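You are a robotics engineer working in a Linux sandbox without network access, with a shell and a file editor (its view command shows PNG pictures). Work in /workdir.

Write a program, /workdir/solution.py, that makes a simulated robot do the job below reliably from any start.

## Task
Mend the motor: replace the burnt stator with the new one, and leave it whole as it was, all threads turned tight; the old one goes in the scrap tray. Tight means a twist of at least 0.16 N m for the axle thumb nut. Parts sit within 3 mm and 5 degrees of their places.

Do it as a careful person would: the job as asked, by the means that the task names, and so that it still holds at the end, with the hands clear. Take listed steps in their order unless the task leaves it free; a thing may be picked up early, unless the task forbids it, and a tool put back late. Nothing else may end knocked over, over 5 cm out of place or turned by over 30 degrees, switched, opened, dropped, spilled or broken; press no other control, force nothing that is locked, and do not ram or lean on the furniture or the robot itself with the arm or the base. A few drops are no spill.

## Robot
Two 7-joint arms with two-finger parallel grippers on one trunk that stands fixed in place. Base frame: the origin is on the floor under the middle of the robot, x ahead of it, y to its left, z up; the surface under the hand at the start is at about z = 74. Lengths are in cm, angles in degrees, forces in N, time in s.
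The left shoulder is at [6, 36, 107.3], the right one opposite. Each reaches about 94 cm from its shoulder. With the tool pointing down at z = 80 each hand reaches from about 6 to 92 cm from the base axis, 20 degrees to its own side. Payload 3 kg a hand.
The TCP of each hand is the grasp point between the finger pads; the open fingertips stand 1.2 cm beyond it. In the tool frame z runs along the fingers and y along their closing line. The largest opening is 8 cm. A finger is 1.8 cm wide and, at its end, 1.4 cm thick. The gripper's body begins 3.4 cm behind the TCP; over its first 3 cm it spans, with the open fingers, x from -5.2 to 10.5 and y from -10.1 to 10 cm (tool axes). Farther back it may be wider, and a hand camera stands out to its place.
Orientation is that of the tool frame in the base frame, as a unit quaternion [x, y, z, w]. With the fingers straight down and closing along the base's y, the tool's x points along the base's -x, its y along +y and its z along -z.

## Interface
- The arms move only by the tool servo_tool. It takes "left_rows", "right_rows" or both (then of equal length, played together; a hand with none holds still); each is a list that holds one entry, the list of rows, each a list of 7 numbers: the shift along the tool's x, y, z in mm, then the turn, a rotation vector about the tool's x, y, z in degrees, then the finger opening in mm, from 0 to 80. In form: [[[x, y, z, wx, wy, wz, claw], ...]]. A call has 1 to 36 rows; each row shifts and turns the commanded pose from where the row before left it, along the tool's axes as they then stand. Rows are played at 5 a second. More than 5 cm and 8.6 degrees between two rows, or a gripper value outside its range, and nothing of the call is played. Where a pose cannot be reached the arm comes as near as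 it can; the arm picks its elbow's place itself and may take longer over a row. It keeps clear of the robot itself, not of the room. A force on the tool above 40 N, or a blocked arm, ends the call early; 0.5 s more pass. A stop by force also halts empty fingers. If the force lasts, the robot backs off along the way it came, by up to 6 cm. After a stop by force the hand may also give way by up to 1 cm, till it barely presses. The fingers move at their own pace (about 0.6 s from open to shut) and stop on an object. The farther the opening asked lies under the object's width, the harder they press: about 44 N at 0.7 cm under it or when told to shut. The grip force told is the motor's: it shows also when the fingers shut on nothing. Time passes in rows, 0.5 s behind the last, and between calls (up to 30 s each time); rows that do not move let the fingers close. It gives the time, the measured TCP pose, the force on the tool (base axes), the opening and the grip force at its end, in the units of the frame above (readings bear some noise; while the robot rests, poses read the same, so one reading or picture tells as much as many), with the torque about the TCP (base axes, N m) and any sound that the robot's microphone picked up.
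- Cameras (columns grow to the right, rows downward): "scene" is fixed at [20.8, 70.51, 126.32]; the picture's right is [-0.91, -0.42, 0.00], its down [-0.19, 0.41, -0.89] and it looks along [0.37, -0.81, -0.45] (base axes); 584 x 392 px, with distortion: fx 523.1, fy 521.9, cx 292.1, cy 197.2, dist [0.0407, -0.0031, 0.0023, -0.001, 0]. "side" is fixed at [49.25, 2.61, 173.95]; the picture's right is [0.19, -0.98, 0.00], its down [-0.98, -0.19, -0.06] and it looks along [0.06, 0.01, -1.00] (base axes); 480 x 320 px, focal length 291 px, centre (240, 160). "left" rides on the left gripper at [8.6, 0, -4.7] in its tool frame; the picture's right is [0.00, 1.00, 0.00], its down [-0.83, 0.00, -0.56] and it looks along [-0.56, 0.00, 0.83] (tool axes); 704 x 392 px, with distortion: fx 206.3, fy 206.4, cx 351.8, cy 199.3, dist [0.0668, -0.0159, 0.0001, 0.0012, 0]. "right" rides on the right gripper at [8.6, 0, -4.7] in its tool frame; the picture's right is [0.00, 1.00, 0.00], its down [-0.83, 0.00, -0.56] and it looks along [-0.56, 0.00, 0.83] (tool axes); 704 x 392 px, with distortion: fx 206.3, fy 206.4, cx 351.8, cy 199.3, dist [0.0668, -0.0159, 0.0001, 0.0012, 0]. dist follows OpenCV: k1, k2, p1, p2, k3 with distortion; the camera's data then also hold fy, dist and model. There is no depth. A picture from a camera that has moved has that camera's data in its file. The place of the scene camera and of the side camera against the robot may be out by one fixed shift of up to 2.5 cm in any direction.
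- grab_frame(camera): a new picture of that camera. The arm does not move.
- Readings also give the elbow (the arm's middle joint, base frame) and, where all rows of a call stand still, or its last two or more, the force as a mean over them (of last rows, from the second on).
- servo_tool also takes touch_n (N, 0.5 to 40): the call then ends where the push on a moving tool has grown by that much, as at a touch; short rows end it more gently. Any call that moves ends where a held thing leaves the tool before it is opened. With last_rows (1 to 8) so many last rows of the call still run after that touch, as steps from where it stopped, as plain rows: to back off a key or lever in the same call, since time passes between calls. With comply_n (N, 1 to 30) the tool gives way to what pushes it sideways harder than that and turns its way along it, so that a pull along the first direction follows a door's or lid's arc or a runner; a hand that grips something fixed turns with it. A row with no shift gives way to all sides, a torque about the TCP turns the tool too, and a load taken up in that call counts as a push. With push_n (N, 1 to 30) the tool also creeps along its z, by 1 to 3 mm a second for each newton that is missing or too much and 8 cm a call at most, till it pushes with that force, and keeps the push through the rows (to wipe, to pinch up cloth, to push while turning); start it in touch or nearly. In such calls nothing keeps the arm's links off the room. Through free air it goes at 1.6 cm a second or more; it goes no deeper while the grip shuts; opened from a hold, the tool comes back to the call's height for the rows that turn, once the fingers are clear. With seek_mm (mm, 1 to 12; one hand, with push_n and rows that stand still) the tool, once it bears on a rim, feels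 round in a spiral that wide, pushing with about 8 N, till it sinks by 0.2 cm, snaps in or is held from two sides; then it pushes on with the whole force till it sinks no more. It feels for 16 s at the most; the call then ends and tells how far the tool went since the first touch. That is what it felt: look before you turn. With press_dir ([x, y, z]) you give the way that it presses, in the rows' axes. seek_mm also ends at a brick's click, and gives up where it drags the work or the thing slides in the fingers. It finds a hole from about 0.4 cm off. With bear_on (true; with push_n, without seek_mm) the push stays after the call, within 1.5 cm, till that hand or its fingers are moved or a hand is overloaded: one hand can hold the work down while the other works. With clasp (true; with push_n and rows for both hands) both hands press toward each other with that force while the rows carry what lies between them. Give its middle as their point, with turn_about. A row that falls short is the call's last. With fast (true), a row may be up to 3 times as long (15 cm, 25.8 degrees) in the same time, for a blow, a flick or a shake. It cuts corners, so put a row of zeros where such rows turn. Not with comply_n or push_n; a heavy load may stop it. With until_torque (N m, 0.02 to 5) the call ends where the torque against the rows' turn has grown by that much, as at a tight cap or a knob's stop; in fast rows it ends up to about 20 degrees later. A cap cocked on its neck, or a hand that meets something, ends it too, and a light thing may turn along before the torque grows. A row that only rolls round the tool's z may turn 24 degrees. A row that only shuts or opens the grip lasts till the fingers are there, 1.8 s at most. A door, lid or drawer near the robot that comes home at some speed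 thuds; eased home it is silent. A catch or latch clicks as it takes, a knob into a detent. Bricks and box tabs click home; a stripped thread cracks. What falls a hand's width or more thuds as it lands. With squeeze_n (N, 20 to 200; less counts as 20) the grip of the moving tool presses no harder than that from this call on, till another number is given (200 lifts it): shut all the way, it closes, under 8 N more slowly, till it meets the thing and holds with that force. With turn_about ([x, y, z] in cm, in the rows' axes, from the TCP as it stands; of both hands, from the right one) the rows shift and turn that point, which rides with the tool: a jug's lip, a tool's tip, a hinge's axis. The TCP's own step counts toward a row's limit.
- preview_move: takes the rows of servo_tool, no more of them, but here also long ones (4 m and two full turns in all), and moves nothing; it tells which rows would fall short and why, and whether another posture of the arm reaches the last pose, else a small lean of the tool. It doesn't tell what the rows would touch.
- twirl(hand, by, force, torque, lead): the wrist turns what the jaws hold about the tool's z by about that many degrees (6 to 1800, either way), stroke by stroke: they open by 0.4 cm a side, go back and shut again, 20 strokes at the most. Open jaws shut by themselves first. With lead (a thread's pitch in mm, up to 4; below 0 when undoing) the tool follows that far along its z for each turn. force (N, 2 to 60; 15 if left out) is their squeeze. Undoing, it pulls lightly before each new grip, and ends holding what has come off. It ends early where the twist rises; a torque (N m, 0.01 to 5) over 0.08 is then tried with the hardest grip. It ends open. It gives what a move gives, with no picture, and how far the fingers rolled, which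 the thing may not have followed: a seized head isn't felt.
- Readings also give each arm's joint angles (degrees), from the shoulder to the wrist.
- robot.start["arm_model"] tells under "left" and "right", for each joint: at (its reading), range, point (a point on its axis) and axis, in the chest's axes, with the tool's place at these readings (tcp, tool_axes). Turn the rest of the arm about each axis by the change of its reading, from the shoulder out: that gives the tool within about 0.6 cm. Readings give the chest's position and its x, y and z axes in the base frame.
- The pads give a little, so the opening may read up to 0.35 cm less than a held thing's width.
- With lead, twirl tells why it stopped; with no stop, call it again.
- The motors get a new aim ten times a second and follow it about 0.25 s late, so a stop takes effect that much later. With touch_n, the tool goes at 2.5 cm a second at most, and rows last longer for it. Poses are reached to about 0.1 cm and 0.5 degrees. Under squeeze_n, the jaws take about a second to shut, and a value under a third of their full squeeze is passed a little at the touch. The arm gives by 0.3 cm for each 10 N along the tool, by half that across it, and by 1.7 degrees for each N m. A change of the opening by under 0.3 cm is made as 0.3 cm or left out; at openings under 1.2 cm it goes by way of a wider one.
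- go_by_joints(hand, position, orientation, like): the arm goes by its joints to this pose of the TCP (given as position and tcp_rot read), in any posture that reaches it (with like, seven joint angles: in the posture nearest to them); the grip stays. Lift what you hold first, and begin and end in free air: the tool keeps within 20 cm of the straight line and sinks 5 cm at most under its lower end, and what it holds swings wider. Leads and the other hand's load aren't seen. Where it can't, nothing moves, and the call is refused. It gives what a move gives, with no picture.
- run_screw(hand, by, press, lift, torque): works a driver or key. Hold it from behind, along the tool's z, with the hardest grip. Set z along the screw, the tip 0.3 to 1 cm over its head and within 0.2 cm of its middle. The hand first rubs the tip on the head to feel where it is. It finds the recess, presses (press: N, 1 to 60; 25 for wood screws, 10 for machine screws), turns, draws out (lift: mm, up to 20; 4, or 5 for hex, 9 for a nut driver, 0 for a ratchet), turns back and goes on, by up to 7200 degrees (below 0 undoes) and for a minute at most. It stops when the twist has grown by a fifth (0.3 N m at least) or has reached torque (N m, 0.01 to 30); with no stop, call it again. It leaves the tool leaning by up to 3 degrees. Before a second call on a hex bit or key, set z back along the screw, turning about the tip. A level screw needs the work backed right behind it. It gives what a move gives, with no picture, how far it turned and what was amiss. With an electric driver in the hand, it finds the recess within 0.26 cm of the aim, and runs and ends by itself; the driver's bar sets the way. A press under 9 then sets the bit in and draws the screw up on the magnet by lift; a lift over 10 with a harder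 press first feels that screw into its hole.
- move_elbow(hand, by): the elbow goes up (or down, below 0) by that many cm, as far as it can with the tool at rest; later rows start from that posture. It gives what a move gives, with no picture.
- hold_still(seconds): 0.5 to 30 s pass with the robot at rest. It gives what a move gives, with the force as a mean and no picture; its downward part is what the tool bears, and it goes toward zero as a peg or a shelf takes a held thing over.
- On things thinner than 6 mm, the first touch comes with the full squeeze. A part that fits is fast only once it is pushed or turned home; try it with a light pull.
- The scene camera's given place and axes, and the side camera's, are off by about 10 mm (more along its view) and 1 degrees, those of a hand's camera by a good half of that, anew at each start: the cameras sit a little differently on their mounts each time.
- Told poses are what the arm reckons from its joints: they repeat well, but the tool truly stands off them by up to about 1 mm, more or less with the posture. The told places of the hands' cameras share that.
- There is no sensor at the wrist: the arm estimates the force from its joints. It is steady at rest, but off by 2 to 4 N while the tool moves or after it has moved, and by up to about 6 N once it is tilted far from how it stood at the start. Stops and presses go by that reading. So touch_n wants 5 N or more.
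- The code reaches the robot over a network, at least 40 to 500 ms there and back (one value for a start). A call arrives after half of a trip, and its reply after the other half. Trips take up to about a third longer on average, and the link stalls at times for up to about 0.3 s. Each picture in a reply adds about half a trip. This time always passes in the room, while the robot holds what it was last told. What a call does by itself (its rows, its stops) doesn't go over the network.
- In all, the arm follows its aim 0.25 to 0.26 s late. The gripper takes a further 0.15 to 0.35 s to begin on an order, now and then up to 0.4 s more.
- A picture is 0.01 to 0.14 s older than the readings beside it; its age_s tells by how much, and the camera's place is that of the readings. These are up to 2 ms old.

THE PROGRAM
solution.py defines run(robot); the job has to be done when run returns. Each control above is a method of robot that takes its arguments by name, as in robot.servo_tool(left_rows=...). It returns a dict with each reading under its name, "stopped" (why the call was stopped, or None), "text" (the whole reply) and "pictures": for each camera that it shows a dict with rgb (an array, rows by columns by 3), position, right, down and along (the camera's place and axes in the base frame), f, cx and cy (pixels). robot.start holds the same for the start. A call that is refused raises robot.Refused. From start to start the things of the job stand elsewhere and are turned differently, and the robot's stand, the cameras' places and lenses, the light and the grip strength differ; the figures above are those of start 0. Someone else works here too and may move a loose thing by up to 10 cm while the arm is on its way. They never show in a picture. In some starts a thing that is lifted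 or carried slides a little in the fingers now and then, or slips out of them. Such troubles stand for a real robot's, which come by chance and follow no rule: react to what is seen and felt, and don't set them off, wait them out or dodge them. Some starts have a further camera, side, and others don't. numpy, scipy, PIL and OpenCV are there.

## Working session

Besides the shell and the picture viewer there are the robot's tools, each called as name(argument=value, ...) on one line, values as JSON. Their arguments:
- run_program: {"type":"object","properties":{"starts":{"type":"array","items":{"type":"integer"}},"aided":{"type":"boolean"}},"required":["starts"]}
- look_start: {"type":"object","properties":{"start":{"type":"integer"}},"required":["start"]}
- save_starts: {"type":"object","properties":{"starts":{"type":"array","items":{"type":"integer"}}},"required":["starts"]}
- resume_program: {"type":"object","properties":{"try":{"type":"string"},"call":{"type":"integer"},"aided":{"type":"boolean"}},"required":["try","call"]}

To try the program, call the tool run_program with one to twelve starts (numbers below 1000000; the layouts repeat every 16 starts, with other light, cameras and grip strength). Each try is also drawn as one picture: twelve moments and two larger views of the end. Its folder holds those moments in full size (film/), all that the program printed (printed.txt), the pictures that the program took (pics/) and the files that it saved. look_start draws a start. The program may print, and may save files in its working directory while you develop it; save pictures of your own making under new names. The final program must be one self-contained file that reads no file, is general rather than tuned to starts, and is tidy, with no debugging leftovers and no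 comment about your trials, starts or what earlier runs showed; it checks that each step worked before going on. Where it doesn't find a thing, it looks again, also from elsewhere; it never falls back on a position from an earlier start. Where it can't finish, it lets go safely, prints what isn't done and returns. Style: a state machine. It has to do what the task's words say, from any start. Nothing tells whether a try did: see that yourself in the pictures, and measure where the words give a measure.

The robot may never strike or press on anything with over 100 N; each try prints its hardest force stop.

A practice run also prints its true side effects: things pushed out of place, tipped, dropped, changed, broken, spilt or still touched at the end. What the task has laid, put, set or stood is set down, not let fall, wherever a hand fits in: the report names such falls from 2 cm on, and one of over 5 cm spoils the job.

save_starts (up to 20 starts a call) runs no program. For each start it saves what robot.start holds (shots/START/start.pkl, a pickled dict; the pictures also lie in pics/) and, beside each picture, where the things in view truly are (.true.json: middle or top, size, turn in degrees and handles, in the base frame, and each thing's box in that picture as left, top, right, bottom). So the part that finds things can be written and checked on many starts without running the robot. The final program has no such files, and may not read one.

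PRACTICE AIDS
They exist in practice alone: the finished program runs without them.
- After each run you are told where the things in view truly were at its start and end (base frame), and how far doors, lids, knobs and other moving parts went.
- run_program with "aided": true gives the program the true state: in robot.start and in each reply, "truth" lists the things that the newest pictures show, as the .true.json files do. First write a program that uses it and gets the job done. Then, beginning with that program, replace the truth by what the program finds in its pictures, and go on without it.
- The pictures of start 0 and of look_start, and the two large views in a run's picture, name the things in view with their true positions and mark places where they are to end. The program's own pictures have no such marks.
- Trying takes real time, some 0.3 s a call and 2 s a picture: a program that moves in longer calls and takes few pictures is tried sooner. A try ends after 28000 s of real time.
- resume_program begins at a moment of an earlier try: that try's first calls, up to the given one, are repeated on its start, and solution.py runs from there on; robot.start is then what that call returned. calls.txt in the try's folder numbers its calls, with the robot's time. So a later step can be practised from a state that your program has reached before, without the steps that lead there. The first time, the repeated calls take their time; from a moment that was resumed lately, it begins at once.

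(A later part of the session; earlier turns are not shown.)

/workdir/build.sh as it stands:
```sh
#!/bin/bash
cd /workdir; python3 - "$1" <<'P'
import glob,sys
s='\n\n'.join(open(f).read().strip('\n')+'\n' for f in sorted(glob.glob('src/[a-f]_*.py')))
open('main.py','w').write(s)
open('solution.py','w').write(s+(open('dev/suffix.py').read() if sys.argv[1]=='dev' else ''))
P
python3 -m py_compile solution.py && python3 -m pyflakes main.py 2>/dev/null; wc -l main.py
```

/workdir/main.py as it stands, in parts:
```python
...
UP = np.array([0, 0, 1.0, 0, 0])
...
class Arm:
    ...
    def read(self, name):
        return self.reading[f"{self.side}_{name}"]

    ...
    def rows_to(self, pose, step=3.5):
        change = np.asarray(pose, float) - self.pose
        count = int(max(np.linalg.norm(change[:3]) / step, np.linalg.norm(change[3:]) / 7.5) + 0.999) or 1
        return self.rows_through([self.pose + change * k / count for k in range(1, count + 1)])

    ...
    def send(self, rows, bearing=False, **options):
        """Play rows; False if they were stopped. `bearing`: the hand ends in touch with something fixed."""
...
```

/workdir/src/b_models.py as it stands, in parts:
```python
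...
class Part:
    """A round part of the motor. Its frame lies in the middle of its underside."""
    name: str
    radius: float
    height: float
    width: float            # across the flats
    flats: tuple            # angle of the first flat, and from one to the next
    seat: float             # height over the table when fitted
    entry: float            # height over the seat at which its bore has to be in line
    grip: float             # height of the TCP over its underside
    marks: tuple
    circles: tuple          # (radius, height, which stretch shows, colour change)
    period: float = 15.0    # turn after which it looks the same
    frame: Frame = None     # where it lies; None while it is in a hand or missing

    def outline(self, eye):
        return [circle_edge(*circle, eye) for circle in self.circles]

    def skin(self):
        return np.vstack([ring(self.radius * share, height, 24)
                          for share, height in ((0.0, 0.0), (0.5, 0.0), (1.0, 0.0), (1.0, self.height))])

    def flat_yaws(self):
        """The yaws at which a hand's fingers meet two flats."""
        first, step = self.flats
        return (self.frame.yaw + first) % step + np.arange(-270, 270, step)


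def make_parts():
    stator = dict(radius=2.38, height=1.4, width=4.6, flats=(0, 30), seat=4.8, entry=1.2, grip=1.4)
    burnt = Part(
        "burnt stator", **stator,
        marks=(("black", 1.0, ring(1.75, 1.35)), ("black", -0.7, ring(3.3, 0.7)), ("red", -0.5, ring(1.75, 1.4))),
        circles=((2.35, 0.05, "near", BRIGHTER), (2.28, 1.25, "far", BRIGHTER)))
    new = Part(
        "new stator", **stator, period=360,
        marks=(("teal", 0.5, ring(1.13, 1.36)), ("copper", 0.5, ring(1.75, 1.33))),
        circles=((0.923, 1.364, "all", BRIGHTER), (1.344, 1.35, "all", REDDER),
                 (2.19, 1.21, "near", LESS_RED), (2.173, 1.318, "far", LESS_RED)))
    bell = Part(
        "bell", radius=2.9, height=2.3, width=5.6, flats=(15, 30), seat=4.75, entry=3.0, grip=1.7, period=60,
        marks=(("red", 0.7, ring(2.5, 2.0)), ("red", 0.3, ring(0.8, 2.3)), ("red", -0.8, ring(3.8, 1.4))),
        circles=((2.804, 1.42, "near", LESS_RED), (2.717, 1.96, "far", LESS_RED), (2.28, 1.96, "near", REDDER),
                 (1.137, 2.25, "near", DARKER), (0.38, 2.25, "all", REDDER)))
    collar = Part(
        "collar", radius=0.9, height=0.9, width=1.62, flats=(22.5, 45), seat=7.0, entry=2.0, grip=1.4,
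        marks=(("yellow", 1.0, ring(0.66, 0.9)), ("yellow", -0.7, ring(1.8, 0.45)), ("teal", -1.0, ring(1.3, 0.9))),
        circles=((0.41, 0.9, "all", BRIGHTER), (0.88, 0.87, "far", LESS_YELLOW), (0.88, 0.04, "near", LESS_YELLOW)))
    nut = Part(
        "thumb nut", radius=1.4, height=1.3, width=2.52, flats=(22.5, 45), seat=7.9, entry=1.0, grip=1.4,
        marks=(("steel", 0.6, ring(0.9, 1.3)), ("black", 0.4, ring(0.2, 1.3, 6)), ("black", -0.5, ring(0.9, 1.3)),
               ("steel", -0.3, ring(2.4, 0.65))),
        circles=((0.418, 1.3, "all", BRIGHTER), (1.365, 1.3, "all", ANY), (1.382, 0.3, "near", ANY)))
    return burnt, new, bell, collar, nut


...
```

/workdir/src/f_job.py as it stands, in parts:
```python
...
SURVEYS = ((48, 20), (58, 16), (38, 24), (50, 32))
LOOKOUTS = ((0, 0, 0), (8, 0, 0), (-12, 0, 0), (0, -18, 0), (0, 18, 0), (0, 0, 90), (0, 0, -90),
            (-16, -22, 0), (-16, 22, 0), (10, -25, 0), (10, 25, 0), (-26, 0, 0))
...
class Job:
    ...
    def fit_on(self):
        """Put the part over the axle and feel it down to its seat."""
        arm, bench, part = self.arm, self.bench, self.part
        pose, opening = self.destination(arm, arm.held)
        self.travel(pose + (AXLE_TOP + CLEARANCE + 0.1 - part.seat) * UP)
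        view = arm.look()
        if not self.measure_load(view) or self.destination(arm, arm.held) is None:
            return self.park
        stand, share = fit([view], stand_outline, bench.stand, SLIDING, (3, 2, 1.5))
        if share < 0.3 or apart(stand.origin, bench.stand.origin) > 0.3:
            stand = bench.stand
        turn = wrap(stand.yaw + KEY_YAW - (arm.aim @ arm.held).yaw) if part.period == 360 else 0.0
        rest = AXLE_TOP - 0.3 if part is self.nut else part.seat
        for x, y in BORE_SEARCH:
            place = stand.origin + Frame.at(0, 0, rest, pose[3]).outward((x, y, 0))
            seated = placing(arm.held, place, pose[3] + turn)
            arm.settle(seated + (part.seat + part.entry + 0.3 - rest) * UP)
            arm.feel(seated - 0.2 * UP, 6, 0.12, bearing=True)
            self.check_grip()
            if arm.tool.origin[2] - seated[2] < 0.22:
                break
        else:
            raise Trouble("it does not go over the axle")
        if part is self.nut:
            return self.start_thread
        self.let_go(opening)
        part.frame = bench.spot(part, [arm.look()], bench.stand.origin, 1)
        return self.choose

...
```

run_program(starts=[0], aided=true)

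```text
start 0: the program ran to its end; ended at 691 s after 311 calls; force stops 0; side effects: none; picture: runs/010_start0/film.png
truly, at the start (base frame, cm): new stator middle [47.9, -11.1, 74.7], turned 106.0 degrees; brass collar middle [65.5, -1.0, 81.5], turned -90.0 degrees; motor bell middle [65.5, -1.0, 79.9], turned -90.0 degrees; axle thumb nut middle [65.5, -1.0, 82.6], turned -90.0 degrees; burnt stator middle [65.5, -1.0, 79.5], turned -90.0 degrees; scrap tray top [67.0, 23.0, 74.4], turned -90.0 degrees; scrap tray middle [67.0, 23.0, 75.5], turned -90.0 degrees
truly, at the end (base frame, cm): new stator middle [65.5, -1.0, 79.5], turned -90.0 degrees; brass collar middle [65.5, -1.0, 81.5], turned -148.0 degrees; motor bell middle [65.5, -1.0, 79.9], turned -64.0 degrees; axle thumb nut middle [65.5, -1.0, 82.6], turned -77.0 degrees; burnt stator middle [67.3, 23.2, 75.1], turned -61.0 degrees; scrap tray top [67.0, 23.0, 74.4], turned -90.0 degrees
] under 7.76 F [0.9, 0.0, 1.9]
   feel True at [65.49 -1.02 80.54] under 4.89 F [-0.1, 0.5, 5.6]
   spot v194 bell [65.54 -0.96 78.89] y56.5 T ([65.5, -1.0], 78.8, -60.0, 0)
[194 t421] pick collar
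   grasp [77.55 -8.92 75.4   0.1   0.  ] 3.62 right
   spot v197 collar [77.53 -8.93 74.  ] y22.6 T ([77.5, -9.0], 74.0, -67.0, 0)
[203 t438] fit_on collar
   load v206 True [-0.02  0.    1.48] -> [-0.03  0.06  1.52] turn 0.0 [65.55 -0.93 84.32] y14.6 T ([65.6, -1.0], 84.3, -75.0, 0) stand d [0.03 0.01] 0.80 yaw -7 gap 1.60
   feel False at [65.51 -1.   84.31] under 8.79 F [0.2, 0.2, 1.0]
   feel False at [65.56 -1.03 84.37] under 8.85 F [0.4, 0.2, 1.1]
   feel True at [65.43 -0.98 82.59] under 7.07 F [2.0, 0.2, 6.0]
   spot v225 collar [65.53 -0.93 81.06] y15.1 T ([65.5, -1.0], 81.1, -75.0, 0)
[225 t476] pick thumb nut
   grasp [51.54  1.02 75.4  -0.46  0.  ] 4.52 right
   spot v228 thumb nut [51.53  1.03 74.  ] y-113.0 T ([51.5, 1.0], 74.0, 157.0, 0)
[235 t494] fit_on thumb nut
   load v238 True [-0.    0.    1.37] -> [-0.13 -0.01  1.48] turn 0.0 [65.47 -0.79 84.22] y12.3 T ([65.5, -0.9], 84.3, -77.0, 0) stand d [-0.    0.01] 0.79 yaw 125 gap 2.52
   feel False at [65.53 -1.04 84.1 ] under 8.62 F [0.9, 1.1, 1.5]
[242 t508] start_thread thumb nut
   threaded True h 8.58
[246 t516] screw_down thumb nut
      [248] stopped in row 1 (right hand): the torque grew by the amount asked; the commanded pose is now the measured one 
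   turn stopped h 8.58 gap 2.54 M [0.09, 0.12, -0.07]
      [275] stopped in row 5 (right hand): the torque grew by the amount asked; the commanded pose is now the measured one 
   turn stopped h 8.19 gap 2.54 M [0.11, 0.24, -0.31]
   resists False ['fingers rolled: 40.0']
      [292]  ['heard: snap']
      [298] stopped in row 5 (right hand): the torque grew by the amount asked; the commanded pose is now the measured one 
   turn stopped h 7.90 gap 2.56 M [-0.22, 0.13, -0.06]
      [301] the twist at the wrist rose to the torque asked for 
   resists True ['fingers rolled: 2.0']
      [303] the twist at the wrist rose to the torque asked for 
   resists True ['fingers rolled: 1.0']
   spot v306 thumb nut [65.53 -0.96 81.91] y-25.0 T ([65.5, -1.0], 81.9, -77.0, 0)
[306 t676] inspect thumb nut
   tray v309 True [67.81 22.98 74.  ] y-0.4 T [([67.0, 23.0], -90.0)]
   spot v309 burnt stator [67.37 23.26 74.4 ] y28.8 T ([67.3, 23.2], 74.4, -61.0, 0)
The motor is mended: new stator in, nut tight, burnt stator in the tray.
END calls 311 t 691 cpu 13
```

```bash
cd /workdir; head -75 runs/010_start0/printed.txt | cut -c1-220; sed -n 286,300p runs/010_start0/calls.txt | cut -c1-260; grep -h -o "heard[^']*" runs/*/printed.txt | sort | uniq -c
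```

```text
[0 t0] survey 
[8 t10] measure 
   tray v024 True [67.28 23.27 74.  ] y-0.8 T [([67.0, 23.0], -90.0)]
   stand [65.53 -0.97 74.  ] y0.0 tray [67.28 23.27 74.  ] y-0.8 leaflet [82.8  5.9 74. ] y16.0 right [ 0.02 -0.82  0.06  0.4  -0.27 -0.39] range [-75, 125]
[24 t51] find new stator
   spot v026 new stator None T ([47.9, -11.1], 74.0, 106.0, 0)
   spot v028 new stator None T ([47.9, -11.1], 74.0, 106.0, 0)
   spot v030 new stator [ 48.02 -11.09  74.  ] y15.0 T ([47.9, -11.1], 74.0, 106.0, 0)
[30 t60] unscrew thumb nut
   threaded False h 8.65
[85 t180] park thumb nut
   parking [51.53  1.03 75.37  0.   -0.06] 4.52
   spot v093 thumb nut [51.54  1.02 74.  ] y-113.0 T ([51.5, 1.0], 74.0, 157.0, 0)
[93 t197] pick collar
   grasp [ 65.53  -0.97  82.4  -22.5    0.  ] 3.62 right
[99 t210] park collar
   parking [77.53 -8.97 75.43  0.   -0.11] 3.62
   spot v107 collar [77.55 -8.92 74.  ] y22.6 T ([77.5, -9.0], 74.0, -67.0, 0)
[107 t226] pick bell
   grasp [ 65.53  -0.97  80.45 -15.     0.  ] 7.6 right
      [115]  ['heard: pop']
[115 t243] park bell
   parking [51.56 13.03 75.71  0.   -0.11] 7.6
   spot v123 bell [51.56 13.06 74.  ] y44.3 T ([51.6, 13.0], 74.0, -76.0, 0)
[123 t258] pick burnt stator
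   grasp [65.53 -0.97 80.2   0.    0.  ] 6.6 left
[139 t303] scrap burnt stator
   tray v141 True [67.39 23.11 74.  ] y-0.0 T [([67.0, 23.0], -90.0)]
   tray v149 True [67.04 23.06 74.  ] y-0.1 T [([67.0, 23.0], -90.0)]
   spot v149 burnt stator [67.3  23.27 74.4 ] y28.8 T ([67.3, 23.2], 74.4, -61.0, 0)
[149 t324] pick new stator
   grasp [ 48.02 -11.09  75.4  -74.96   0.  ] 6.6 right
   spot v154 new stator [ 48.   -11.04  74.  ] y15.3 T ([47.9, -11.1], 74.0, 106.0, 0)
[160 t351] fit_on new stator
   load v163 True [0.01 0.   1.43] -> [-0.   -0.    1.43] turn 0.0 [65.5  -0.95 84.33] y-180.0 T ([65.5, -0.9], 84.3, -90.0, 0) stand d [ 0.01 -0.01] 0.85 yaw 90 gap 4.60
   feel True at [65.56 -0.98 80.26] under 4.83 F [0.5, -1.9, 6.3]
   spot v169 new stator [65.57 -0.99 78.83] y-180.0 T ([65.5, -1.0], 78.8, -90.0, 0)
[169 t371] pick bell
   grasp [51.56 13.06 75.7  -0.7   0.  ] 7.6 right
   spot v172 bell [51.57 13.05 74.  ] y44.2 T ([51.6, 13.0], 74.0, -76.0, 0)
[178 t389] fit_on bell
   load v181 True [-0.02  0.    1.71] -> [0.03 0.03 1.65] turn -0.2 [65.48 -0.94 84.37] y60.2 T ([65.5, -0.9], 84.3, -60.0, 0) stand d [0.04 0.  ] 0.82 yaw 15 gap 5.60
   feel False at [65.57 -0.99 83.25] under 7.60 F [0.3, 1.2, 1.0]
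   feel False at [65.77 -0.95 83.41] under 7.76 F [0.9, 0.0, 1.9]
   feel True at [65.49 -1.02 80.54] under 4.89 F [-0.1, 0.5, 5.6]
   spot v194 bell [65.54 -0.96 78.89] y56.5 T ([65.5, -1.0], 78.8, -60.0, 0)
[194 t421] pick collar
   grasp [77.55 -8.92 75.4   0.1   0.  ] 3.62 right
   spot v197 collar [77.53 -8.93 74.  ] y22.6 T ([77.5, -9.0], 74.0, -67.0, 0)
[203 t438] fit_on collar
   load v206 True [-0.02  0.    1.48] -> [-0.03  0.06  1.52] turn 0.0 [65.55 -0.93 84.32] y14.6 T ([65.6, -1.0], 84.3, -75.0, 0) stand d [0.03 0.01] 0.80 yaw -7 gap 1.60
   feel False at [65.51 -1.   84.31] under 8.79 F [0.2, 0.2, 1.0]
   feel False at [65.56 -1.03 84.37] under 8.85 F [0.4, 0.2, 1.1]
   feel True at [65.43 -0.98 82.59] under 7.07 F [2.0, 0.2, 6.0]
   spot v225 collar [65.53 -0.93 81.06] y15.1 T ([65.5, -1.0], 81.1, -75.0, 0)
[225 t476] pick thumb nut
   grasp [51.54  1.02 75.4  -0.46  0.  ] 4.52 right
   spot v228 thumb nut [51.53  1.03 74.  ] y-113.0 T ([51.5, 1.0], 74.0, 157.0, 0)
[235 t494] fit_on thumb nut
   load v238 True [-0.    0.    1.37] -> [-0.13 -0.01  1.48] turn 0.0 [65.47 -0.79 84.22] y12.3 T ([65.5, -0.9], 84.3, -77.0, 0) stand d [-0.    0.01] 0.79 yaw 125 gap 2.52
   feel False at [65.53 -1.04 84.1 ] under 8.62 F [0.9, 1.1, 1.5]
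[242 t508] start_thread thumb nut
   threaded True h 8.58
[246 t516] screw_down thumb nut
      [248] stopped in row 1 (right hand): the torque grew by the amount asked; the commanded pose is now the measured one 
   turn stopped h 8.58 gap 2.54 M [0.09, 0.12, -0.07]
      [275] stopped in row 5 (right hand): the torque grew by the amount asked; the commanded pose is now the measured one 
   turn stopped h 8.19 gap 2.54 M [0.11, 0.24, -0.31]
   resists False ['fingers rolled: 40.0']
      [292]  ['heard: snap']
      [298] stopped in row 5 (right hand): the torque grew by the amount asked; the commanded pose is now the measured one 
   turn stopped h 7.90 gap 2.56 M [-0.22, 0.13, -0.06]
      [301] the twist at the wrist rose to the torque asked for 
   resists True ['fingers rolled: 2.0']
      [303] the twist at the wrist rose to the torque asked for 
286 612.6 s servo_tool
287 614.6 s servo_tool
288 617.1 s servo_tool
289 620.2 s servo_tool
290 621.6 s servo_tool
291 624.0 s servo_tool
292 627.1 s servo_tool
293 628.5 s servo_tool
294 630.9 s servo_tool
295 634.5 s servo_tool
296 636.1 s servo_tool
297 638.5 s servo_tool
298 640.6 s servo_tool
299 642.6 s servo_tool
300 643.8 s servo_tool
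      2 heard: pop
      1 heard: snap
      3 heard: thud
```

View /workdir/runs/010_start0/film.png

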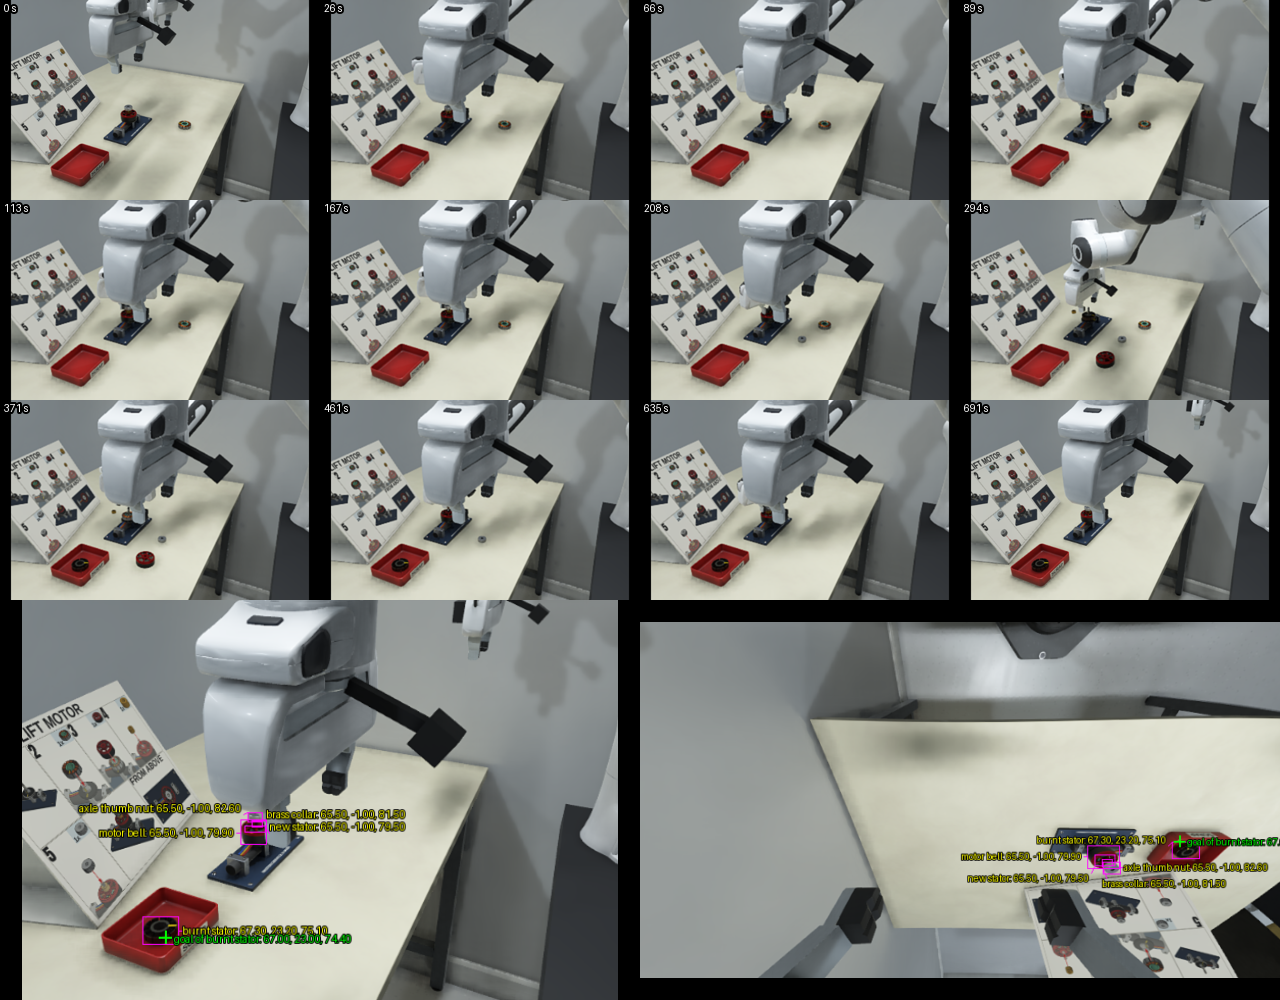

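```bash
cd /workdir; python3 - <<'E'
p='src/b_models.py'; s=open(p).read()
s=s.replace('''    frame: Frame = None     # where it lies''','''    push: float = 0.0       # force that snaps it home, in N
    frame: Frame = None     # where it lies''')
s=s.replace('grip=1.7, period=60,','grip=1.7, period=60,\n        push=22,')
open(p,'w').write(s)
p='src/f_job.py'; s=open(p).read()
s=s.replace('''            return self.start_thread
''','''            return self.start_thread
        if part.push:
            arm.send(arm.rows_to(arm.pose - 1.0 * UP, 0.1), True, touch_n=part.push)
''')
s=s.replace('LOOKOUTS = ((0, 0, 0), (8, 0, 0), (-12, 0, 0),','LOOKOUTS = ((-5, 0, 0), (8, 0, 0), (-16, 0, 0),')
open(p,'w').write(s)
E
./build.sh dev
```

```text
1379 main.py
```

run_program(starts=[1,2,3,4,5,6,7,8,9,10,12,14], aided=true)

```text
start 1: the program ran to its end; ended at 675 s after 360 calls; force stops 0; side effects: none; picture: runs/011_start1/film.png
truly, at the start (base frame, cm): new stator middle [56.7, -10.9, 74.7], turned -9.0 degrees; brass collar middle [70.5, -6.0, 81.5], turned -90.0 degrees; motor bell middle [70.5, -6.0, 79.9], turned -90.0 degrees; axle thumb nut middle [70.5, -6.0, 82.6], turned -90.0 degrees; burnt stator middle [70.5, -6.0, 79.5], turned -90.0 degrees; scrap tray top [72.0, 18.0, 74.4], turned -90.0 degrees; scrap tray middle [72.0, 18.0, 75.5], turned -90.0 degrees
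truly, at the end (base frame, cm): new stator middle [70.5, -6.0, 79.5], turned -90.0 degrees; brass collar middle [70.5, -6.0, 81.6], turned -111.0 degrees; motor bell middle [70.5, -6.0, 80.0], turned -77.0 degrees; axle thumb nut middle [71.9, -4.2, 81.5], turned 5.0 degrees; burnt stator middle [72.5, 18.0, 75.1], turned -120.0 degrees; scrap tray top [72.0, 18.0, 74.4], turned -90.0 degrees
0.4, 0.9, 1.0]
   spot v250 collar None T ([70.5, -6.0], 81.1, -75.0, 0)
[250 t448] find collar
   spot v253 collar [70.53 -6.07 81.16] y0.0 T ([70.5, -6.0], 81.1, -75.0, 0)
[253 t451] pick thumb nut
   grasp [56.58 -0.02 75.42 -0.71  0.  ] 4.52 right
   spot v256 thumb nut [56.56 -0.01 74.02] y-113.2 T ([56.6, 0.0], 74.0, 157.0, 0)
[262 t466] fit_on thumb nut
   load v265 True [-0.03  0.    1.37] -> [-0.26  0.07  1.53] turn 0.0 [70.37 -5.9  84.18] y9.7 T ([70.5, -6.0], 84.3, -80.0, 0) stand d [ 0.01 -0.01] 0.76 yaw 122 gap 2.52
   feel False at [70.75 -6.26 84.36] under 8.82 F [-0.7, 0.6, 0.0]
[269 t478] start_thread thumb nut
   threaded False h 8.58
[273 t484] screw_down thumb nut
Setback in 'screw_down' (thumb nut): it is not between the fingers
[275 t490] recover thumb nut
[276 t492] screw_down thumb nut
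Setback in 'screw_down' (thumb nut): it is not between the fingers
[283 t506] recover thumb nut
[284 t508] screw_down thumb nut
Setback in 'screw_down' (thumb nut): it is not between the fingers
[289 t520] recover thumb nut
[290 t522] screw_down thumb nut
Setback in 'screw_down' (thumb nut): it is not between the fingers
[296 t536] recover thumb nut
[297 t537] screw_down thumb nut
Setback in 'screw_down' (thumb nut): it is not between the fingers
[302 t549] recover thumb nut
[303 t551] screw_down thumb nut
Setback in 'screw_down' (thumb nut): it is not between the fingers
[309 t564] recover thumb nut
[310 t566] screw_down thumb nut
Setback in 'screw_down' (thumb nut): it is not between the fingers
[318 t581] recover thumb nut
[319 t583] screw_down thumb nut
      [324] stopped in row 8 (right hand): the torque grew by the amount asked; the commanded pose is now the measured one 
Setback in 'screw_down' (thumb nut): it is not between the fingers
[324 t595] recover thumb nut
[325 t597] screw_down thumb nut
Setback in 'screw_down' (thumb nut): it is not between the fingers
[330 t608] recover thumb nut
[331 t610] screw_down thumb nut
Setback in 'screw_down' (thumb nut): it is not between the fingers
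[339 t625] recover thumb nut
[340 t627] screw_down thumb nut
Setback in 'screw_down' (thumb nut): it is not between the fingers
[345 t639] recover thumb nut
[346 t641] screw_down thumb nut
Setback in 'screw_down' (thumb nut): it is not between the fingers
[351 t653] recover thumb nut
[352 t654] screw_down thumb nut
Setback in 'screw_down' (thumb nut): it is not between the fingers
[357 t667] recover thumb nut
NOT DONE: nut not tight
END calls 360 t 675 cpu 15

start 2: the program ran to its end; ended at 538 s after 272 calls; force stops 0; side effects: none; picture: runs/011_start2/film.png
truly, at the start (base frame, cm): new stator middle [61.5, -16.5, 74.7], turned 129.0 degrees; brass collar middle [70.5, -16.0, 81.5], turned -90.0 degrees; motor bell middle [70.5, -16.0, 79.9], turned -90.0 degrees; axle thumb nut middle [70.5, -16.0, 82.6], turned -90.0 degrees; burnt stator middle [70.5, -16.0, 79.5], turned -90.0 degrees; scrap tray top [72.0, 8.0, 74.4], turned -90.0 degrees; scrap tray middle [72.0, 8.0, 75.5], turned -90.0 degrees
truly, at the end (base frame, cm): new stator middle [70.5, -16.0, 79.5], turned -91.0 degrees; brass collar middle [70.5, -16.0, 81.5], turned -105.0 degrees; motor bell middle [70.5, -16.0, 79.9], turned -119.0 degrees; axle thumb nut middle [70.5, -16.0, 82.6], turned -109.0 degrees; burnt stator middle [70.6, 7.7, 75.1], turned -89.0 degrees; scrap tray top [72.0, 8.0, 74.4], turned -90.0 degrees
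5, -16.0], 78.8, -91.0, 0)
[149 t281] pick bell
   grasp [ 70.49 -35.99  75.64  -0.89   0.  ] 7.6 right
   spot v152 bell [ 70.48 -35.98  73.94] y14.1 T ([70.5, -36.0], 74.0, -105.0, 0)
[161 t301] fit_on bell
   load v164 True [-0.05  0.    1.7 ] -> [0.04 0.05 1.66] turn -0.4 [ 70.39 -15.9   84.3 ] y0.2 T ([70.5, -16.0], 84.3, -119.0, 1) stand d [-0.    0.02] 0.80 yaw -15 gap 5.59
   feel False at [ 70.42 -16.    83.08] under 7.48 F [0.3, 0.5, -2.5]
   feel False at [ 70.59 -16.03  83.27] under 7.67 F [0.1, -1.0, -2.9]
   feel True at [ 70.38 -15.93  80.48] under 4.88 F [0.7, -0.4, 3.1]
      [179]  ['heard: snap']
   spot v182 bell [ 70.45 -15.96  78.66] y6.0 T ([70.5, -16.0], 78.7, -119.0, 0)
[182 t335] pick collar
   grasp [ 58.39 -27.92  75.34  -0.47   0.  ] 3.62 right
   spot v186 collar [ 58.43 -27.94  73.94] y-23.0 T ([58.5, -28.0], 74.0, -112.0, 0)
[194 t352] fit_on collar
   load v197 True [0.05 0.   1.41] -> [0.02 0.04 1.39] turn 0.0 [ 70.5  -15.87  84.27] y-14.7 T ([70.5, -15.9], 84.4, -104.0, 0) stand d [0.01 0.01] 0.86 yaw 7 gap 1.61
   feel True at [ 70.5  -16.    82.33] under 7.00 F [-0.3, 1.0, 2.5]
   spot v202 collar [ 70.45 -15.96  81.05] y-15.1 T ([70.5, -16.0], 81.0, -105.0, 0)
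[202 t366] pick thumb nut
   grasp [56.42 -5.95 75.34 -0.72  0.  ] 4.52 right
   spot v205 thumb nut [56.42 -5.97 73.94] y-113.2 T ([56.5, -6.0], 74.0, 157.0, 0)
[211 t379] fit_on thumb nut
   load v214 True [-0.01  0.    1.35] -> [-0.24  0.07  1.46] turn 0.0 [ 70.32 -15.76  84.14] y6.7 T ([70.5, -15.9], 84.3, -83.0, 0) stand d [ 0.01 -0.02] 0.77 yaw 119 gap 2.54
   feel False at [ 70.62 -16.11  84.21] under 8.81 F [-0.4, -0.9, 0.2]
[220 t394] start_thread thumb nut
   threaded True h 8.58
[224 t400] screw_down thumb nut
      [259] stopped in row 10 (right hand): the torque grew by the amount asked; the commanded pose is now the measured on 
   turn stopped h 7.90 gap 2.54 M [-0.09, 0.07, 0.07]
      [262] the twist at the wrist rose to the torque asked for 
   resists True ['fingers rolled: 1.0']
      [264] the twist at the wrist rose to the torque asked for 
   resists True ['fingers rolled: 1.0']
   spot v267 thumb nut [ 70.42 -16.    81.84] y161.4 T ([70.5, -16.0], 81.9, -109.0, 0)
[267 t525] inspect thumb nut
   tray v270 True [72.11  8.02 73.94] y0.0 T [([72.0, 8.0], -90.0)]
   spot v270 burnt stator [70.51  7.78 74.34] y1.4 T ([70.6, 7.7], 74.4, -89.0, 0)
The motor is mended: new stator in, nut tight, burnt stator in the tray.
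END calls 272 t 538 cpu 11

start 3: the program ran to its end; ended at 507 s after 318 calls; force stops 0; side effects: none; picture: runs/011_start3/film.png
truly, at the start (base frame, cm): new stator middle [70.8, -28.1, 74.7], turned 105.0 degrees; brass collar middle [65.5, -11.0, 81.5], turned -90.0 degrees; motor bell middle [65.5, -11.0, 79.9], turned -90.0 degrees; axle thumb nut middle [65.5, -11.0, 82.6], turned -90.0 degrees; burnt stator middle [65.5, -11.0, 79.5], turned -90.0 degrees; scrap tray top [67.0, 13.0, 74.4], turned -90.0 degrees; scrap tray middle [67.0, 13.0, 75.5], turned -90.0 degrees
truly, at the end (base frame, cm): new stator middle [65.5, -11.0, 79.5], turned -89.0 degrees; brass collar middle [65.5, -11.0, 81.6], turned -75.0 degrees; motor bell middle [65.5, -11.0, 80.0], turned -61.0 degrees; axle thumb nut middle [51.5, -11.0, 74.6], turned 156.0 degrees; burnt stator middle [67.2, 12.9, 75.1], turned -61.0 degrees; scrap tray top [67.0, 13.0, 74.4], turned -90.0 degrees
 65.58 -10.95  83.56 -22.5    0.  ] 3.62 right
Setback in 'pick' (collar): it is not between the fingers
[219 t363] recover collar
[220 t365] pick collar
   grasp [ 65.58 -10.95  83.56 -22.5    0.  ] 3.62 right
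Setback in 'pick' (collar): it is not between the fingers
[226 t373] recover collar
[227 t375] pick collar
   grasp [ 65.58 -10.95  83.56 -22.5    0.  ] 3.62 right
Setback in 'pick' (collar): it is not between the fingers
[231 t381] recover collar
[232 t383] pick collar
   grasp [ 65.58 -10.95  83.56 -22.5    0.  ] 3.62 right
Setback in 'pick' (collar): it is not between the fingers
[239 t392] recover collar
[240 t394] pick collar
   grasp [ 65.58 -10.95  83.56 -22.5    0.  ] 3.62 right
Setback in 'pick' (collar): it is not between the fingers
[247 t403] recover collar
[248 t404] pick collar
   grasp [ 65.58 -10.95  83.56 -22.5    0.  ] 3.62 right
Setback in 'pick' (collar): it is not between the fingers
[254 t412] recover collar
[255 t414] pick collar
   grasp [ 65.58 -10.95  83.56 -22.5    0.  ] 3.62 right
Setback in 'pick' (collar): it is not between the fingers
[262 t423] recover collar
[263 t424] pick collar
   grasp [ 65.58 -10.95  83.56 -22.5    0.  ] 3.62 right
Setback in 'pick' (collar): it is not between the fingers
[267 t431] recover collar
[268 t433] pick collar
   grasp [ 65.58 -10.95  83.56 -22.5    0.  ] 3.62 right
Setback in 'pick' (collar): it is not between the fingers
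[272 t439] recover collar
[273 t440] pick collar
   grasp [ 65.58 -10.95  83.56 -22.5    0.  ] 3.62 right
Setback in 'pick' (collar): it is not between the fingers
[280 t450] recover collar
[281 t451] pick collar
   grasp [ 65.58 -10.95  83.56 -22.5    0.  ] 3.62 right
Setback in 'pick' (collar): it is not between the fingers
[288 t460] recover collar
[289 t462] pick collar
   grasp [ 65.58 -10.95  83.56 -22.5    0.  ] 3.62 right
Setback in 'pick' (collar): it is not between the fingers
[296 t471] recover collar
[297 t473] pick collar
   grasp [ 65.58 -10.95  83.56 -22.5    0.  ] 3.62 right
Setback in 'pick' (collar): it is not between the fingers
[301 t480] recover collar
[302 t481] pick collar
   grasp [ 65.58 -10.95  83.56 -22.5    0.  ] 3.62 right
Setback in 'pick' (collar): it is not between the fingers
[309 t491] recover collar
[310 t492] pick collar
   grasp [ 65.58 -10.95  83.56 -22.5    0.  ] 3.62 right
Setback in 'pick' (collar): it is not between the fingers
[315 t499] recover collar
NOT DONE: thumb nut not fitted, nut not tight
END calls 318 t 507 cpu 10

start 4: the program ran to its end; ended at 544 s after 276 calls; force stops 0; side effects: none; picture: runs/011_start4/film.png
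truly, at the start (base frame, cm): new stator middle [62.0, 1.8, 74.7], turned 91.0 degrees; brass collar middle [65.5, -11.0, 81.5], turned -90.0 degrees; motor bell middle [65.5, -11.0, 79.9], turned -90.0 degrees; axle thumb nut middle [65.5, -11.0, 82.6], turned -90.0 degrees; burnt stator middle [65.5, -11.0, 79.5], turned -90.0 degrees; scrap tray top [67.0, 13.0, 74.4], turned -90.0 degrees; scrap tray middle [67.0, 13.0, 75.5], turned -90.0 degrees; leaflet middle [84.2, -21.7, 87.3], turned -88.0 degrees
truly, at the end (base frame, cm): new stator middle [65.5, -11.0, 79.5], turned -91.0 degrees; brass collar middle [65.5, -11.0, 81.5], turned -120.0 degrees; motor bell middle [65.5, -11.0, 79.9], turned -119.0 degrees; axle thumb nut middle [65.5, -11.0, 82.6], turned -81.0 degrees; burnt stator middle [68.2, 12.4, 75.1], turned -120.0 degrees; scrap tray top [67.0, 13.0, 74.4], turned -90.0 degrees
nder 4.87 F [0.5, -0.4, 5.7]
      [187] stopped in row 10 (right hand): the force on the tool changed by as much as was asked; the commanded pose now  ['heard: snap']
   spot v190 bell [ 65.48 -11.    78.64] y5.4 T ([65.5, -11.0], 78.7, -119.0, 0)
[190 t344] pick collar
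   grasp [ 53.43 -22.97  75.32   0.11   0.  ] 3.62 right
   spot v194 collar [ 53.41 -22.96  73.92] y-22.4 T ([53.5, -23.0], 74.0, -112.0, 0)
[200 t358] fit_on collar
   load v203 True [-0.    0.    1.41] -> [-0.07  0.06  1.44] turn 0.0 [ 65.67 -10.99  84.26] y-30.2 T ([65.7, -11.0], 84.4, -120.0, 0) stand d [0.02 0.  ] 0.81 yaw -7 gap 1.62
   feel True at [ 65.46 -11.07  82.32] under 6.96 F [-1.8, -1.0, 6.4]
   spot v208 collar None T ([65.5, -11.0], 81.0, -120.0, 0)
[208 t372] find collar
   spot v211 collar [ 65.49 -11.01  81.03] y0.0 T ([65.5, -11.0], 81.0, -120.0, 0)
[211 t376] pick thumb nut
   grasp [ 51.51 -10.99  75.32  -0.47   0.  ] 4.52 right
   spot v214 thumb nut [ 51.51 -11.01  73.92] y-113.0 T ([51.5, -11.0], 74.0, 158.0, 0)
[221 t390] fit_on thumb nut
   load v224 True [0.   0.   1.47] -> [-0.08 -0.03  1.52] turn 0.0 [ 65.48 -10.84  84.13] y8.3 T ([65.5, -10.9], 84.3, -81.0, 0) stand d [ 0.03 -0.01] 0.85 yaw 121 gap 2.53
   feel True at [ 65.52 -11.08  84.07] under 8.63 F [-4.8, -1.5, 5.0]
[227 t401] start_thread thumb nut
   threaded True h 8.58
[231 t408] screw_down thumb nut
      [242] stopped in row 10 (right hand): the torque grew by the amount asked; the commanded pose is now the measured on 
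   turn stopped h 8.33 gap 2.54 M [0.19, -0.03, 0.24]
      [245] stopped in row 10 (right hand): the torque grew by the amount asked; the commanded pose is now the measured on 
   turn stopped h 8.27 gap 2.53 M [0.01, 0.04, 0.01]
      [263] stopped in row 10 (right hand): the torque grew by the amount asked; the commanded pose is now the measured on 
   turn stopped h 7.90 gap 2.72 M [0.13, -0.12, 0.2]
      [266] the twist at the wrist rose to the torque asked for 
   resists True ['fingers rolled: 22.0']
      [268] the twist at the wrist rose to the torque asked for 
   resists True ['fingers rolled: 18.0']
   spot v271 thumb nut [ 65.49 -11.01  81.83] y-16.6 T ([65.5, -11.0], 81.9, -81.0, 0)
[271 t532] inspect thumb nut
   tray v274 True [67.03 12.99 73.92] y-0.0 T [([67.0, 13.0], -90.0)]
   spot v274 burnt stator [68.16 12.35 74.32] y-30.0 T ([68.2, 12.4], 74.4, -120.0, 0)
The motor is mended: new stator in, nut tight, burnt stator in the tray.
END calls 276 t 544 cpu 12

start 5: the program ran to its end; ended at 627 s after 330 calls; force stops 1, the hardest at 40 N; side effects: none; picture: runs/011_start5/film.png
truly, at the start (base frame, cm): new stator middle [55.6, -14.8, 74.7], turned 10.0 degrees; brass collar middle [70.5, -1.0, 81.5], turned -90.0 degrees; motor bell middle [70.5, -1.0, 79.9], turned -90.0 degrees; axle thumb nut middle [70.5, -1.0, 82.6], turned -90.0 degrees; burnt stator middle [70.5, -1.0, 79.5], turned -90.0 degrees; scrap tray top [72.0, 23.0, 74.4], turned -90.0 degrees; scrap tray middle [72.0, 23.0, 75.5], turned -90.0 degrees
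truly, at the end (base frame, cm): new stator middle [70.5, -1.0, 79.5], turned -91.0 degrees; brass collar middle [70.5, -1.0, 81.5], turned -141.0 degrees; motor bell middle [70.5, -1.0, 79.9], turned -67.0 degrees; axle thumb nut middle [70.5, -1.0, 82.6], turned -78.0 degrees; burnt stator middle [72.2, 22.8, 75.1], turned -120.0 degrees; scrap tray top [72.0, 23.0, 74.4], turned -90.0 degrees
   grasp [58.51 11.04 75.35 -0.21  0.  ] 3.62 right
   spot v202 collar [58.54 11.03 73.95] y22.3 T ([58.6, 11.0], 74.0, -67.0, 0)
[211 t365] fit_on collar
   load v214 True [-0.02  0.    1.39] -> [-0.04  0.02  1.46] turn 0.0 [70.44 -0.91 84.19] y14.9 T ([70.4, -0.9], 84.3, -75.0, 0) stand d [ 0.03 -0.02] 0.83 yaw -7 gap 1.61
   feel True at [70.43 -1.02 82.47] under 7.06 F [3.0, 1.5, 6.9]
   spot v223 collar None T ([70.5, -1.0], 81.1, -75.0, 0)
[223 t382] find collar
   spot v226 collar [70.42 -1.01 81.05] y0.0 T ([70.5, -1.0], 81.1, -75.0, 0)
[226 t386] pick thumb nut
   grasp [56.37 -0.94 75.35 -0.34  0.  ] 4.52 right
   spot v229 thumb nut [56.35 -0.95 73.95] y-112.8 T ([56.4, -1.0], 74.0, 158.0, 0)
[238 t401] fit_on thumb nut
   load v241 True [0.04 0.   1.39] -> [-0.24 -0.01  1.5 ] turn 0.0 [70.28 -0.71 84.16] y12.2 T ([70.4, -0.9], 84.3, -78.0, 0) stand d [0.02 0.01] 0.76 yaw 124 gap 2.51
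   feel True at [70.53 -1.05 84.03] under 8.58 F [-1.3, 3.9, 3.3]
[243 t410] start_thread thumb nut
   threaded True h 8.58
[247 t416] screw_down thumb nut
      [279]  ['heard: snap']
      [282] stopped in row 10 (right hand): the torque grew by the amount asked; the commanded pose is now the measured on 
   turn stopped h 7.90 gap 2.7 M [-0.28, 0.18, -0.17]
   resists False ['fingers rolled: 40.0']
      [296] stopped in row 5 (right hand): the force on the tool passed its limit at 40 N (the readings are from after the 
   turn stopped h 7.90 gap 2.6 M [-0.26, -0.17, 0.2]
   resists False ['fingers rolled: 40.0']
   spot v308 thumb nut [70.43 -0.99 81.84] y10.5 T ([70.5, -1.0], 81.9, -78.0, 0)
Setback in 'screw_down' (thumb nut): it is not tight on its seat
[308 t566] recover thumb nut
[309 t567] screw_down thumb nut
      [317] stopped in row 5 (right hand): the torque grew by the amount asked; the commanded pose is now the measured one 
   turn stopped h 7.90 gap 2.54 M [-0.13, -0.02, 0.03]
      [320] the twist at the wrist rose to the torque asked for 
   resists True ['fingers rolled: 2.0']
      [322] the twist at the wrist rose to the torque asked for 
   resists True ['fingers rolled: 12.0']
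   spot v325 thumb nut [70.45 -0.99 81.86] y-14.0 T ([70.5, -1.0], 81.9, -78.0, 0)
[325 t614] inspect thumb nut
   tray v328 True [71.81 22.9  73.95] y0.5 T [([72.0, 23.0], -90.0)]
   spot v328 burnt stator [72.09 22.81 74.35] y-29.9 T ([72.2, 22.8], 74.4, -120.0, 0)
The motor is mended: new stator in, nut tight, burnt stator in the tray.
END calls 330 t 626 cpu 15

start 6: the program ran to its end; ended at 782 s after 377 calls; force stops 0; side effects: none; picture: runs/011_start6/film.png
truly, at the start (base frame, cm): new stator middle [86.0, -23.6, 74.7], turned 30.0 degrees; brass collar middle [75.5, -6.0, 81.5], turned -90.0 degrees; motor bell middle [75.5, -6.0, 79.9], turned -90.0 degrees; axle thumb nut middle [75.5, -6.0, 82.6], turned -90.0 degrees; burnt stator middle [75.5, -6.0, 79.5], turned -90.0 degrees; scrap tray top [77.0, 18.0, 74.4], turned -90.0 degrees; scrap tray middle [77.0, 18.0, 75.5], turned -90.0 degrees
truly, at the end (base frame, cm): new stator middle [75.5, -6.0, 79.5], turned -90.0 degrees; brass collar middle [75.5, -6.0, 81.5], turned -172.0 degrees; motor bell middle [75.5, -6.0, 79.9], turned -171.0 degrees; axle thumb nut middle [75.5, -6.0, 82.6], turned -96.0 degrees; burnt stator middle [77.3, 18.0, 75.1], turned -60.0 degrees; scrap tray top [77.0, 18.0, 74.4], turned -90.0 degrees
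, -6.0], 78.8, -120.0, 0)
[276 t528] pick collar
   grasp [ 63.44 -17.91  75.37   0.5    0.  ] 3.62 right
   spot v280 collar [ 63.46 -17.92  73.97] y-22.0 T ([63.5, -18.0], 74.0, -111.0, 0)
[289 t547] fit_on collar
   load v292 True [0.01 0.   1.39] -> [-0.02  0.04  1.43] turn 0.0 [75.54 -5.99 84.33] y-15.3 T ([75.6, -6.0], 84.4, -105.0, 0) stand d [-0.01  0.01] 0.89 yaw 7 gap 1.60
   feel True at [75.48 -6.   82.45] under 7.05 F [-1.2, -3.6, 8.0]
   spot v298 collar [75.47 -5.95 81.12] y-14.9 T ([75.5, -6.0], 81.1, -105.0, 0)
[298 t563] pick thumb nut
   grasp [61.6  -5.93 75.37 -0.08  0.  ] 4.52 right
   spot v301 thumb nut [61.59 -5.94 73.97] y-112.6 T ([61.6, -6.0], 74.0, 158.0, 0)
[307 t577] fit_on thumb nut
   load v310 True [-0.03  0.    1.38] -> [-0.21 -0.03  1.48] turn 0.0 [75.49 -5.77 84.19] y9.5 T ([75.5, -5.9], 84.3, -80.0, 0) stand d [ 0.03 -0.01] 0.80 yaw 122 gap 2.53
   feel True at [75.62 -6.12 84.23] under 8.78 F [-2.6, -1.4, 4.1]
[313 t588] start_thread thumb nut
   threaded True h 8.58
[317 t596] screw_down thumb nut
      [340] stopped in row 8 (right hand): the torque grew by the amount asked; the commanded pose is now the measured one 
   turn stopped h 8.11 gap 2.53 M [0.1, -0.13, 0.01]
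   resists False ['fingers rolled: 40.0']
      [351]  ['heard: snap']
      [354] stopped in row 5 (right hand): the torque grew by the amount asked; the commanded pose is now the measured one 
   turn stopped h 7.90 gap 2.66 M [0.11, -0.53, -0.06]
   resists False ['fingers rolled: 40.0']
      [359] stopped in row 4 (right hand): the torque grew by the amount asked; the commanded pose is now the measured one 
   turn stopped h 7.90 gap 2.54 M [0.05, -0.36, 0.28]
   resists False ['fingers rolled: 40.0']
      [364] stopped in row 9 (right hand): the torque grew by the amount asked; the commanded pose is now the measured one 
   turn stopped h 7.90 gap 2.69 M [0.37, -0.37, -0.05]
      [367] the twist at the wrist rose to the torque asked for 
   resists True ['fingers rolled: 21.0']
      [369] the twist at the wrist rose to the torque asked for 
   resists True ['fingers rolled: 22.0']
   spot v372 thumb nut [75.51 -5.95 81.89] y114.2 T ([75.5, -6.0], 81.9, -96.0, 0)
[372 t769] inspect thumb nut
   tray v375 True [77.47 18.   73.97] y-1.7 T [([77.0, 18.0], -90.0)]
   spot v375 burnt stator [77.26 17.99 74.37] y29.8 T ([77.3, 18.0], 74.4, -60.0, 0)
The motor is mended: new stator in, nut tight, burnt stator in the tray.
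END calls 377 t 782 cpu 18

start 7: the program ran to its end; ended at 619 s after 334 calls; force stops 0; side effects: none; picture: runs/011_start7/film.png
truly, at the start (base frame, cm): new stator middle [65.2, -14.4, 74.7], turned -60.0 degrees; brass collar middle [75.5, -1.0, 81.5], turned -90.0 degrees; motor bell middle [75.5, -1.0, 79.9], turned -90.0 degrees; axle thumb nut middle [75.5, -1.0, 82.6], turned -90.0 degrees; burnt stator middle [75.5, -1.0, 79.5], turned -90.0 degrees; scrap tray top [77.0, 23.0, 74.4], turned -90.0 degrees; scrap tray middle [77.0, 23.0, 75.5], turned -90.0 degrees
truly, at the end (base frame, cm): new stator middle [75.5, -1.0, 79.5], turned -90.0 degrees; brass collar middle [75.5, -1.0, 81.5], turned -148.0 degrees; motor bell middle [75.5, -1.0, 79.9], turned -66.0 degrees; axle thumb nut middle [75.5, -1.0, 82.6], turned -79.0 degrees; burnt stator middle [77.3, 22.8, 75.1], turned -60.0 degrees; scrap tray top [77.0, 23.0, 74.4], turned -90.0 degrees
 ] turn 0.0 [75.51 -1.01 84.26] y15.3 T ([75.5, -1.0], 84.4, -75.0, 1) stand d [0.01 0.01] 0.86 yaw -7 gap 1.60
   feel True at [75.45 -1.   82.38] under 7.08 F [-0.1, 0.2, 4.6]
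   spot v228 collar [75.46 -1.02 81.15] y14.8 T ([75.5, -1.0], 81.1, -75.0, 0)
[228 t390] pick collar
   grasp [75.46 -1.02 82.55 -7.67  0.  ] 3.62 right
[236 t402] fit_on collar
   load v238 True [0.04 0.   1.46] -> [-0.1  -0.04  1.65] turn 0.0 [75.58 -1.09 83.94] y14.8 T ([75.5, -1.1], 84.1, -75.0, 0) stand d [ 0.02 -0.  ] 0.86 yaw -7 gap 1.57
   feel True at [75.45 -0.96 82.62] under 7.07 F [-0.2, -1.7, 3.7]
   spot v243 collar None T ([75.5, -1.0], 81.1, -75.0, 0)
[243 t412] find collar
   spot v246 collar [75.47 -1.02 81.04] y0.0 T ([75.5, -1.0], 81.1, -75.0, 0)
[246 t415] pick thumb nut
   grasp [61.42 -1.08 75.3  -0.08  0.  ] 4.52 right
   spot v249 thumb nut [61.38 -1.08 73.9 ] y-112.6 T ([61.5, -1.1], 74.0, 158.0, 0)
[257 t430] fit_on thumb nut
   load v260 True [-0.    0.    1.41] -> [-0.18  0.06  1.52] turn 0.0 [75.37 -0.94 84.14] y10.9 T ([75.5, -1.0], 84.3, -79.0, 0) stand d [-0.01  0.01] 0.74 yaw 123 gap 2.50
   feel False at [75.54 -1.11 83.99] under 8.57 F [-0.4, 1.0, -1.0]
[263 t441] start_thread thumb nut
   threaded True h 8.58
[267 t447] screw_down thumb nut
      [299]  ['heard: snap']
      [305] stopped in row 9 (right hand): the torque grew by the amount asked; the commanded pose is now the measured one 
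   turn stopped h 7.90 gap 2.59 M [-0.02, -0.08, 0.22]
   resists False ['fingers rolled: 40.0']
      [316] stopped in row 8 (right hand): the torque grew by the amount asked; the commanded pose is now the measured one 
   turn stopped h 7.90 gap 2.62 M [-0.15, -0.24, 0.32]
   resists False ['fingers rolled: 40.0']
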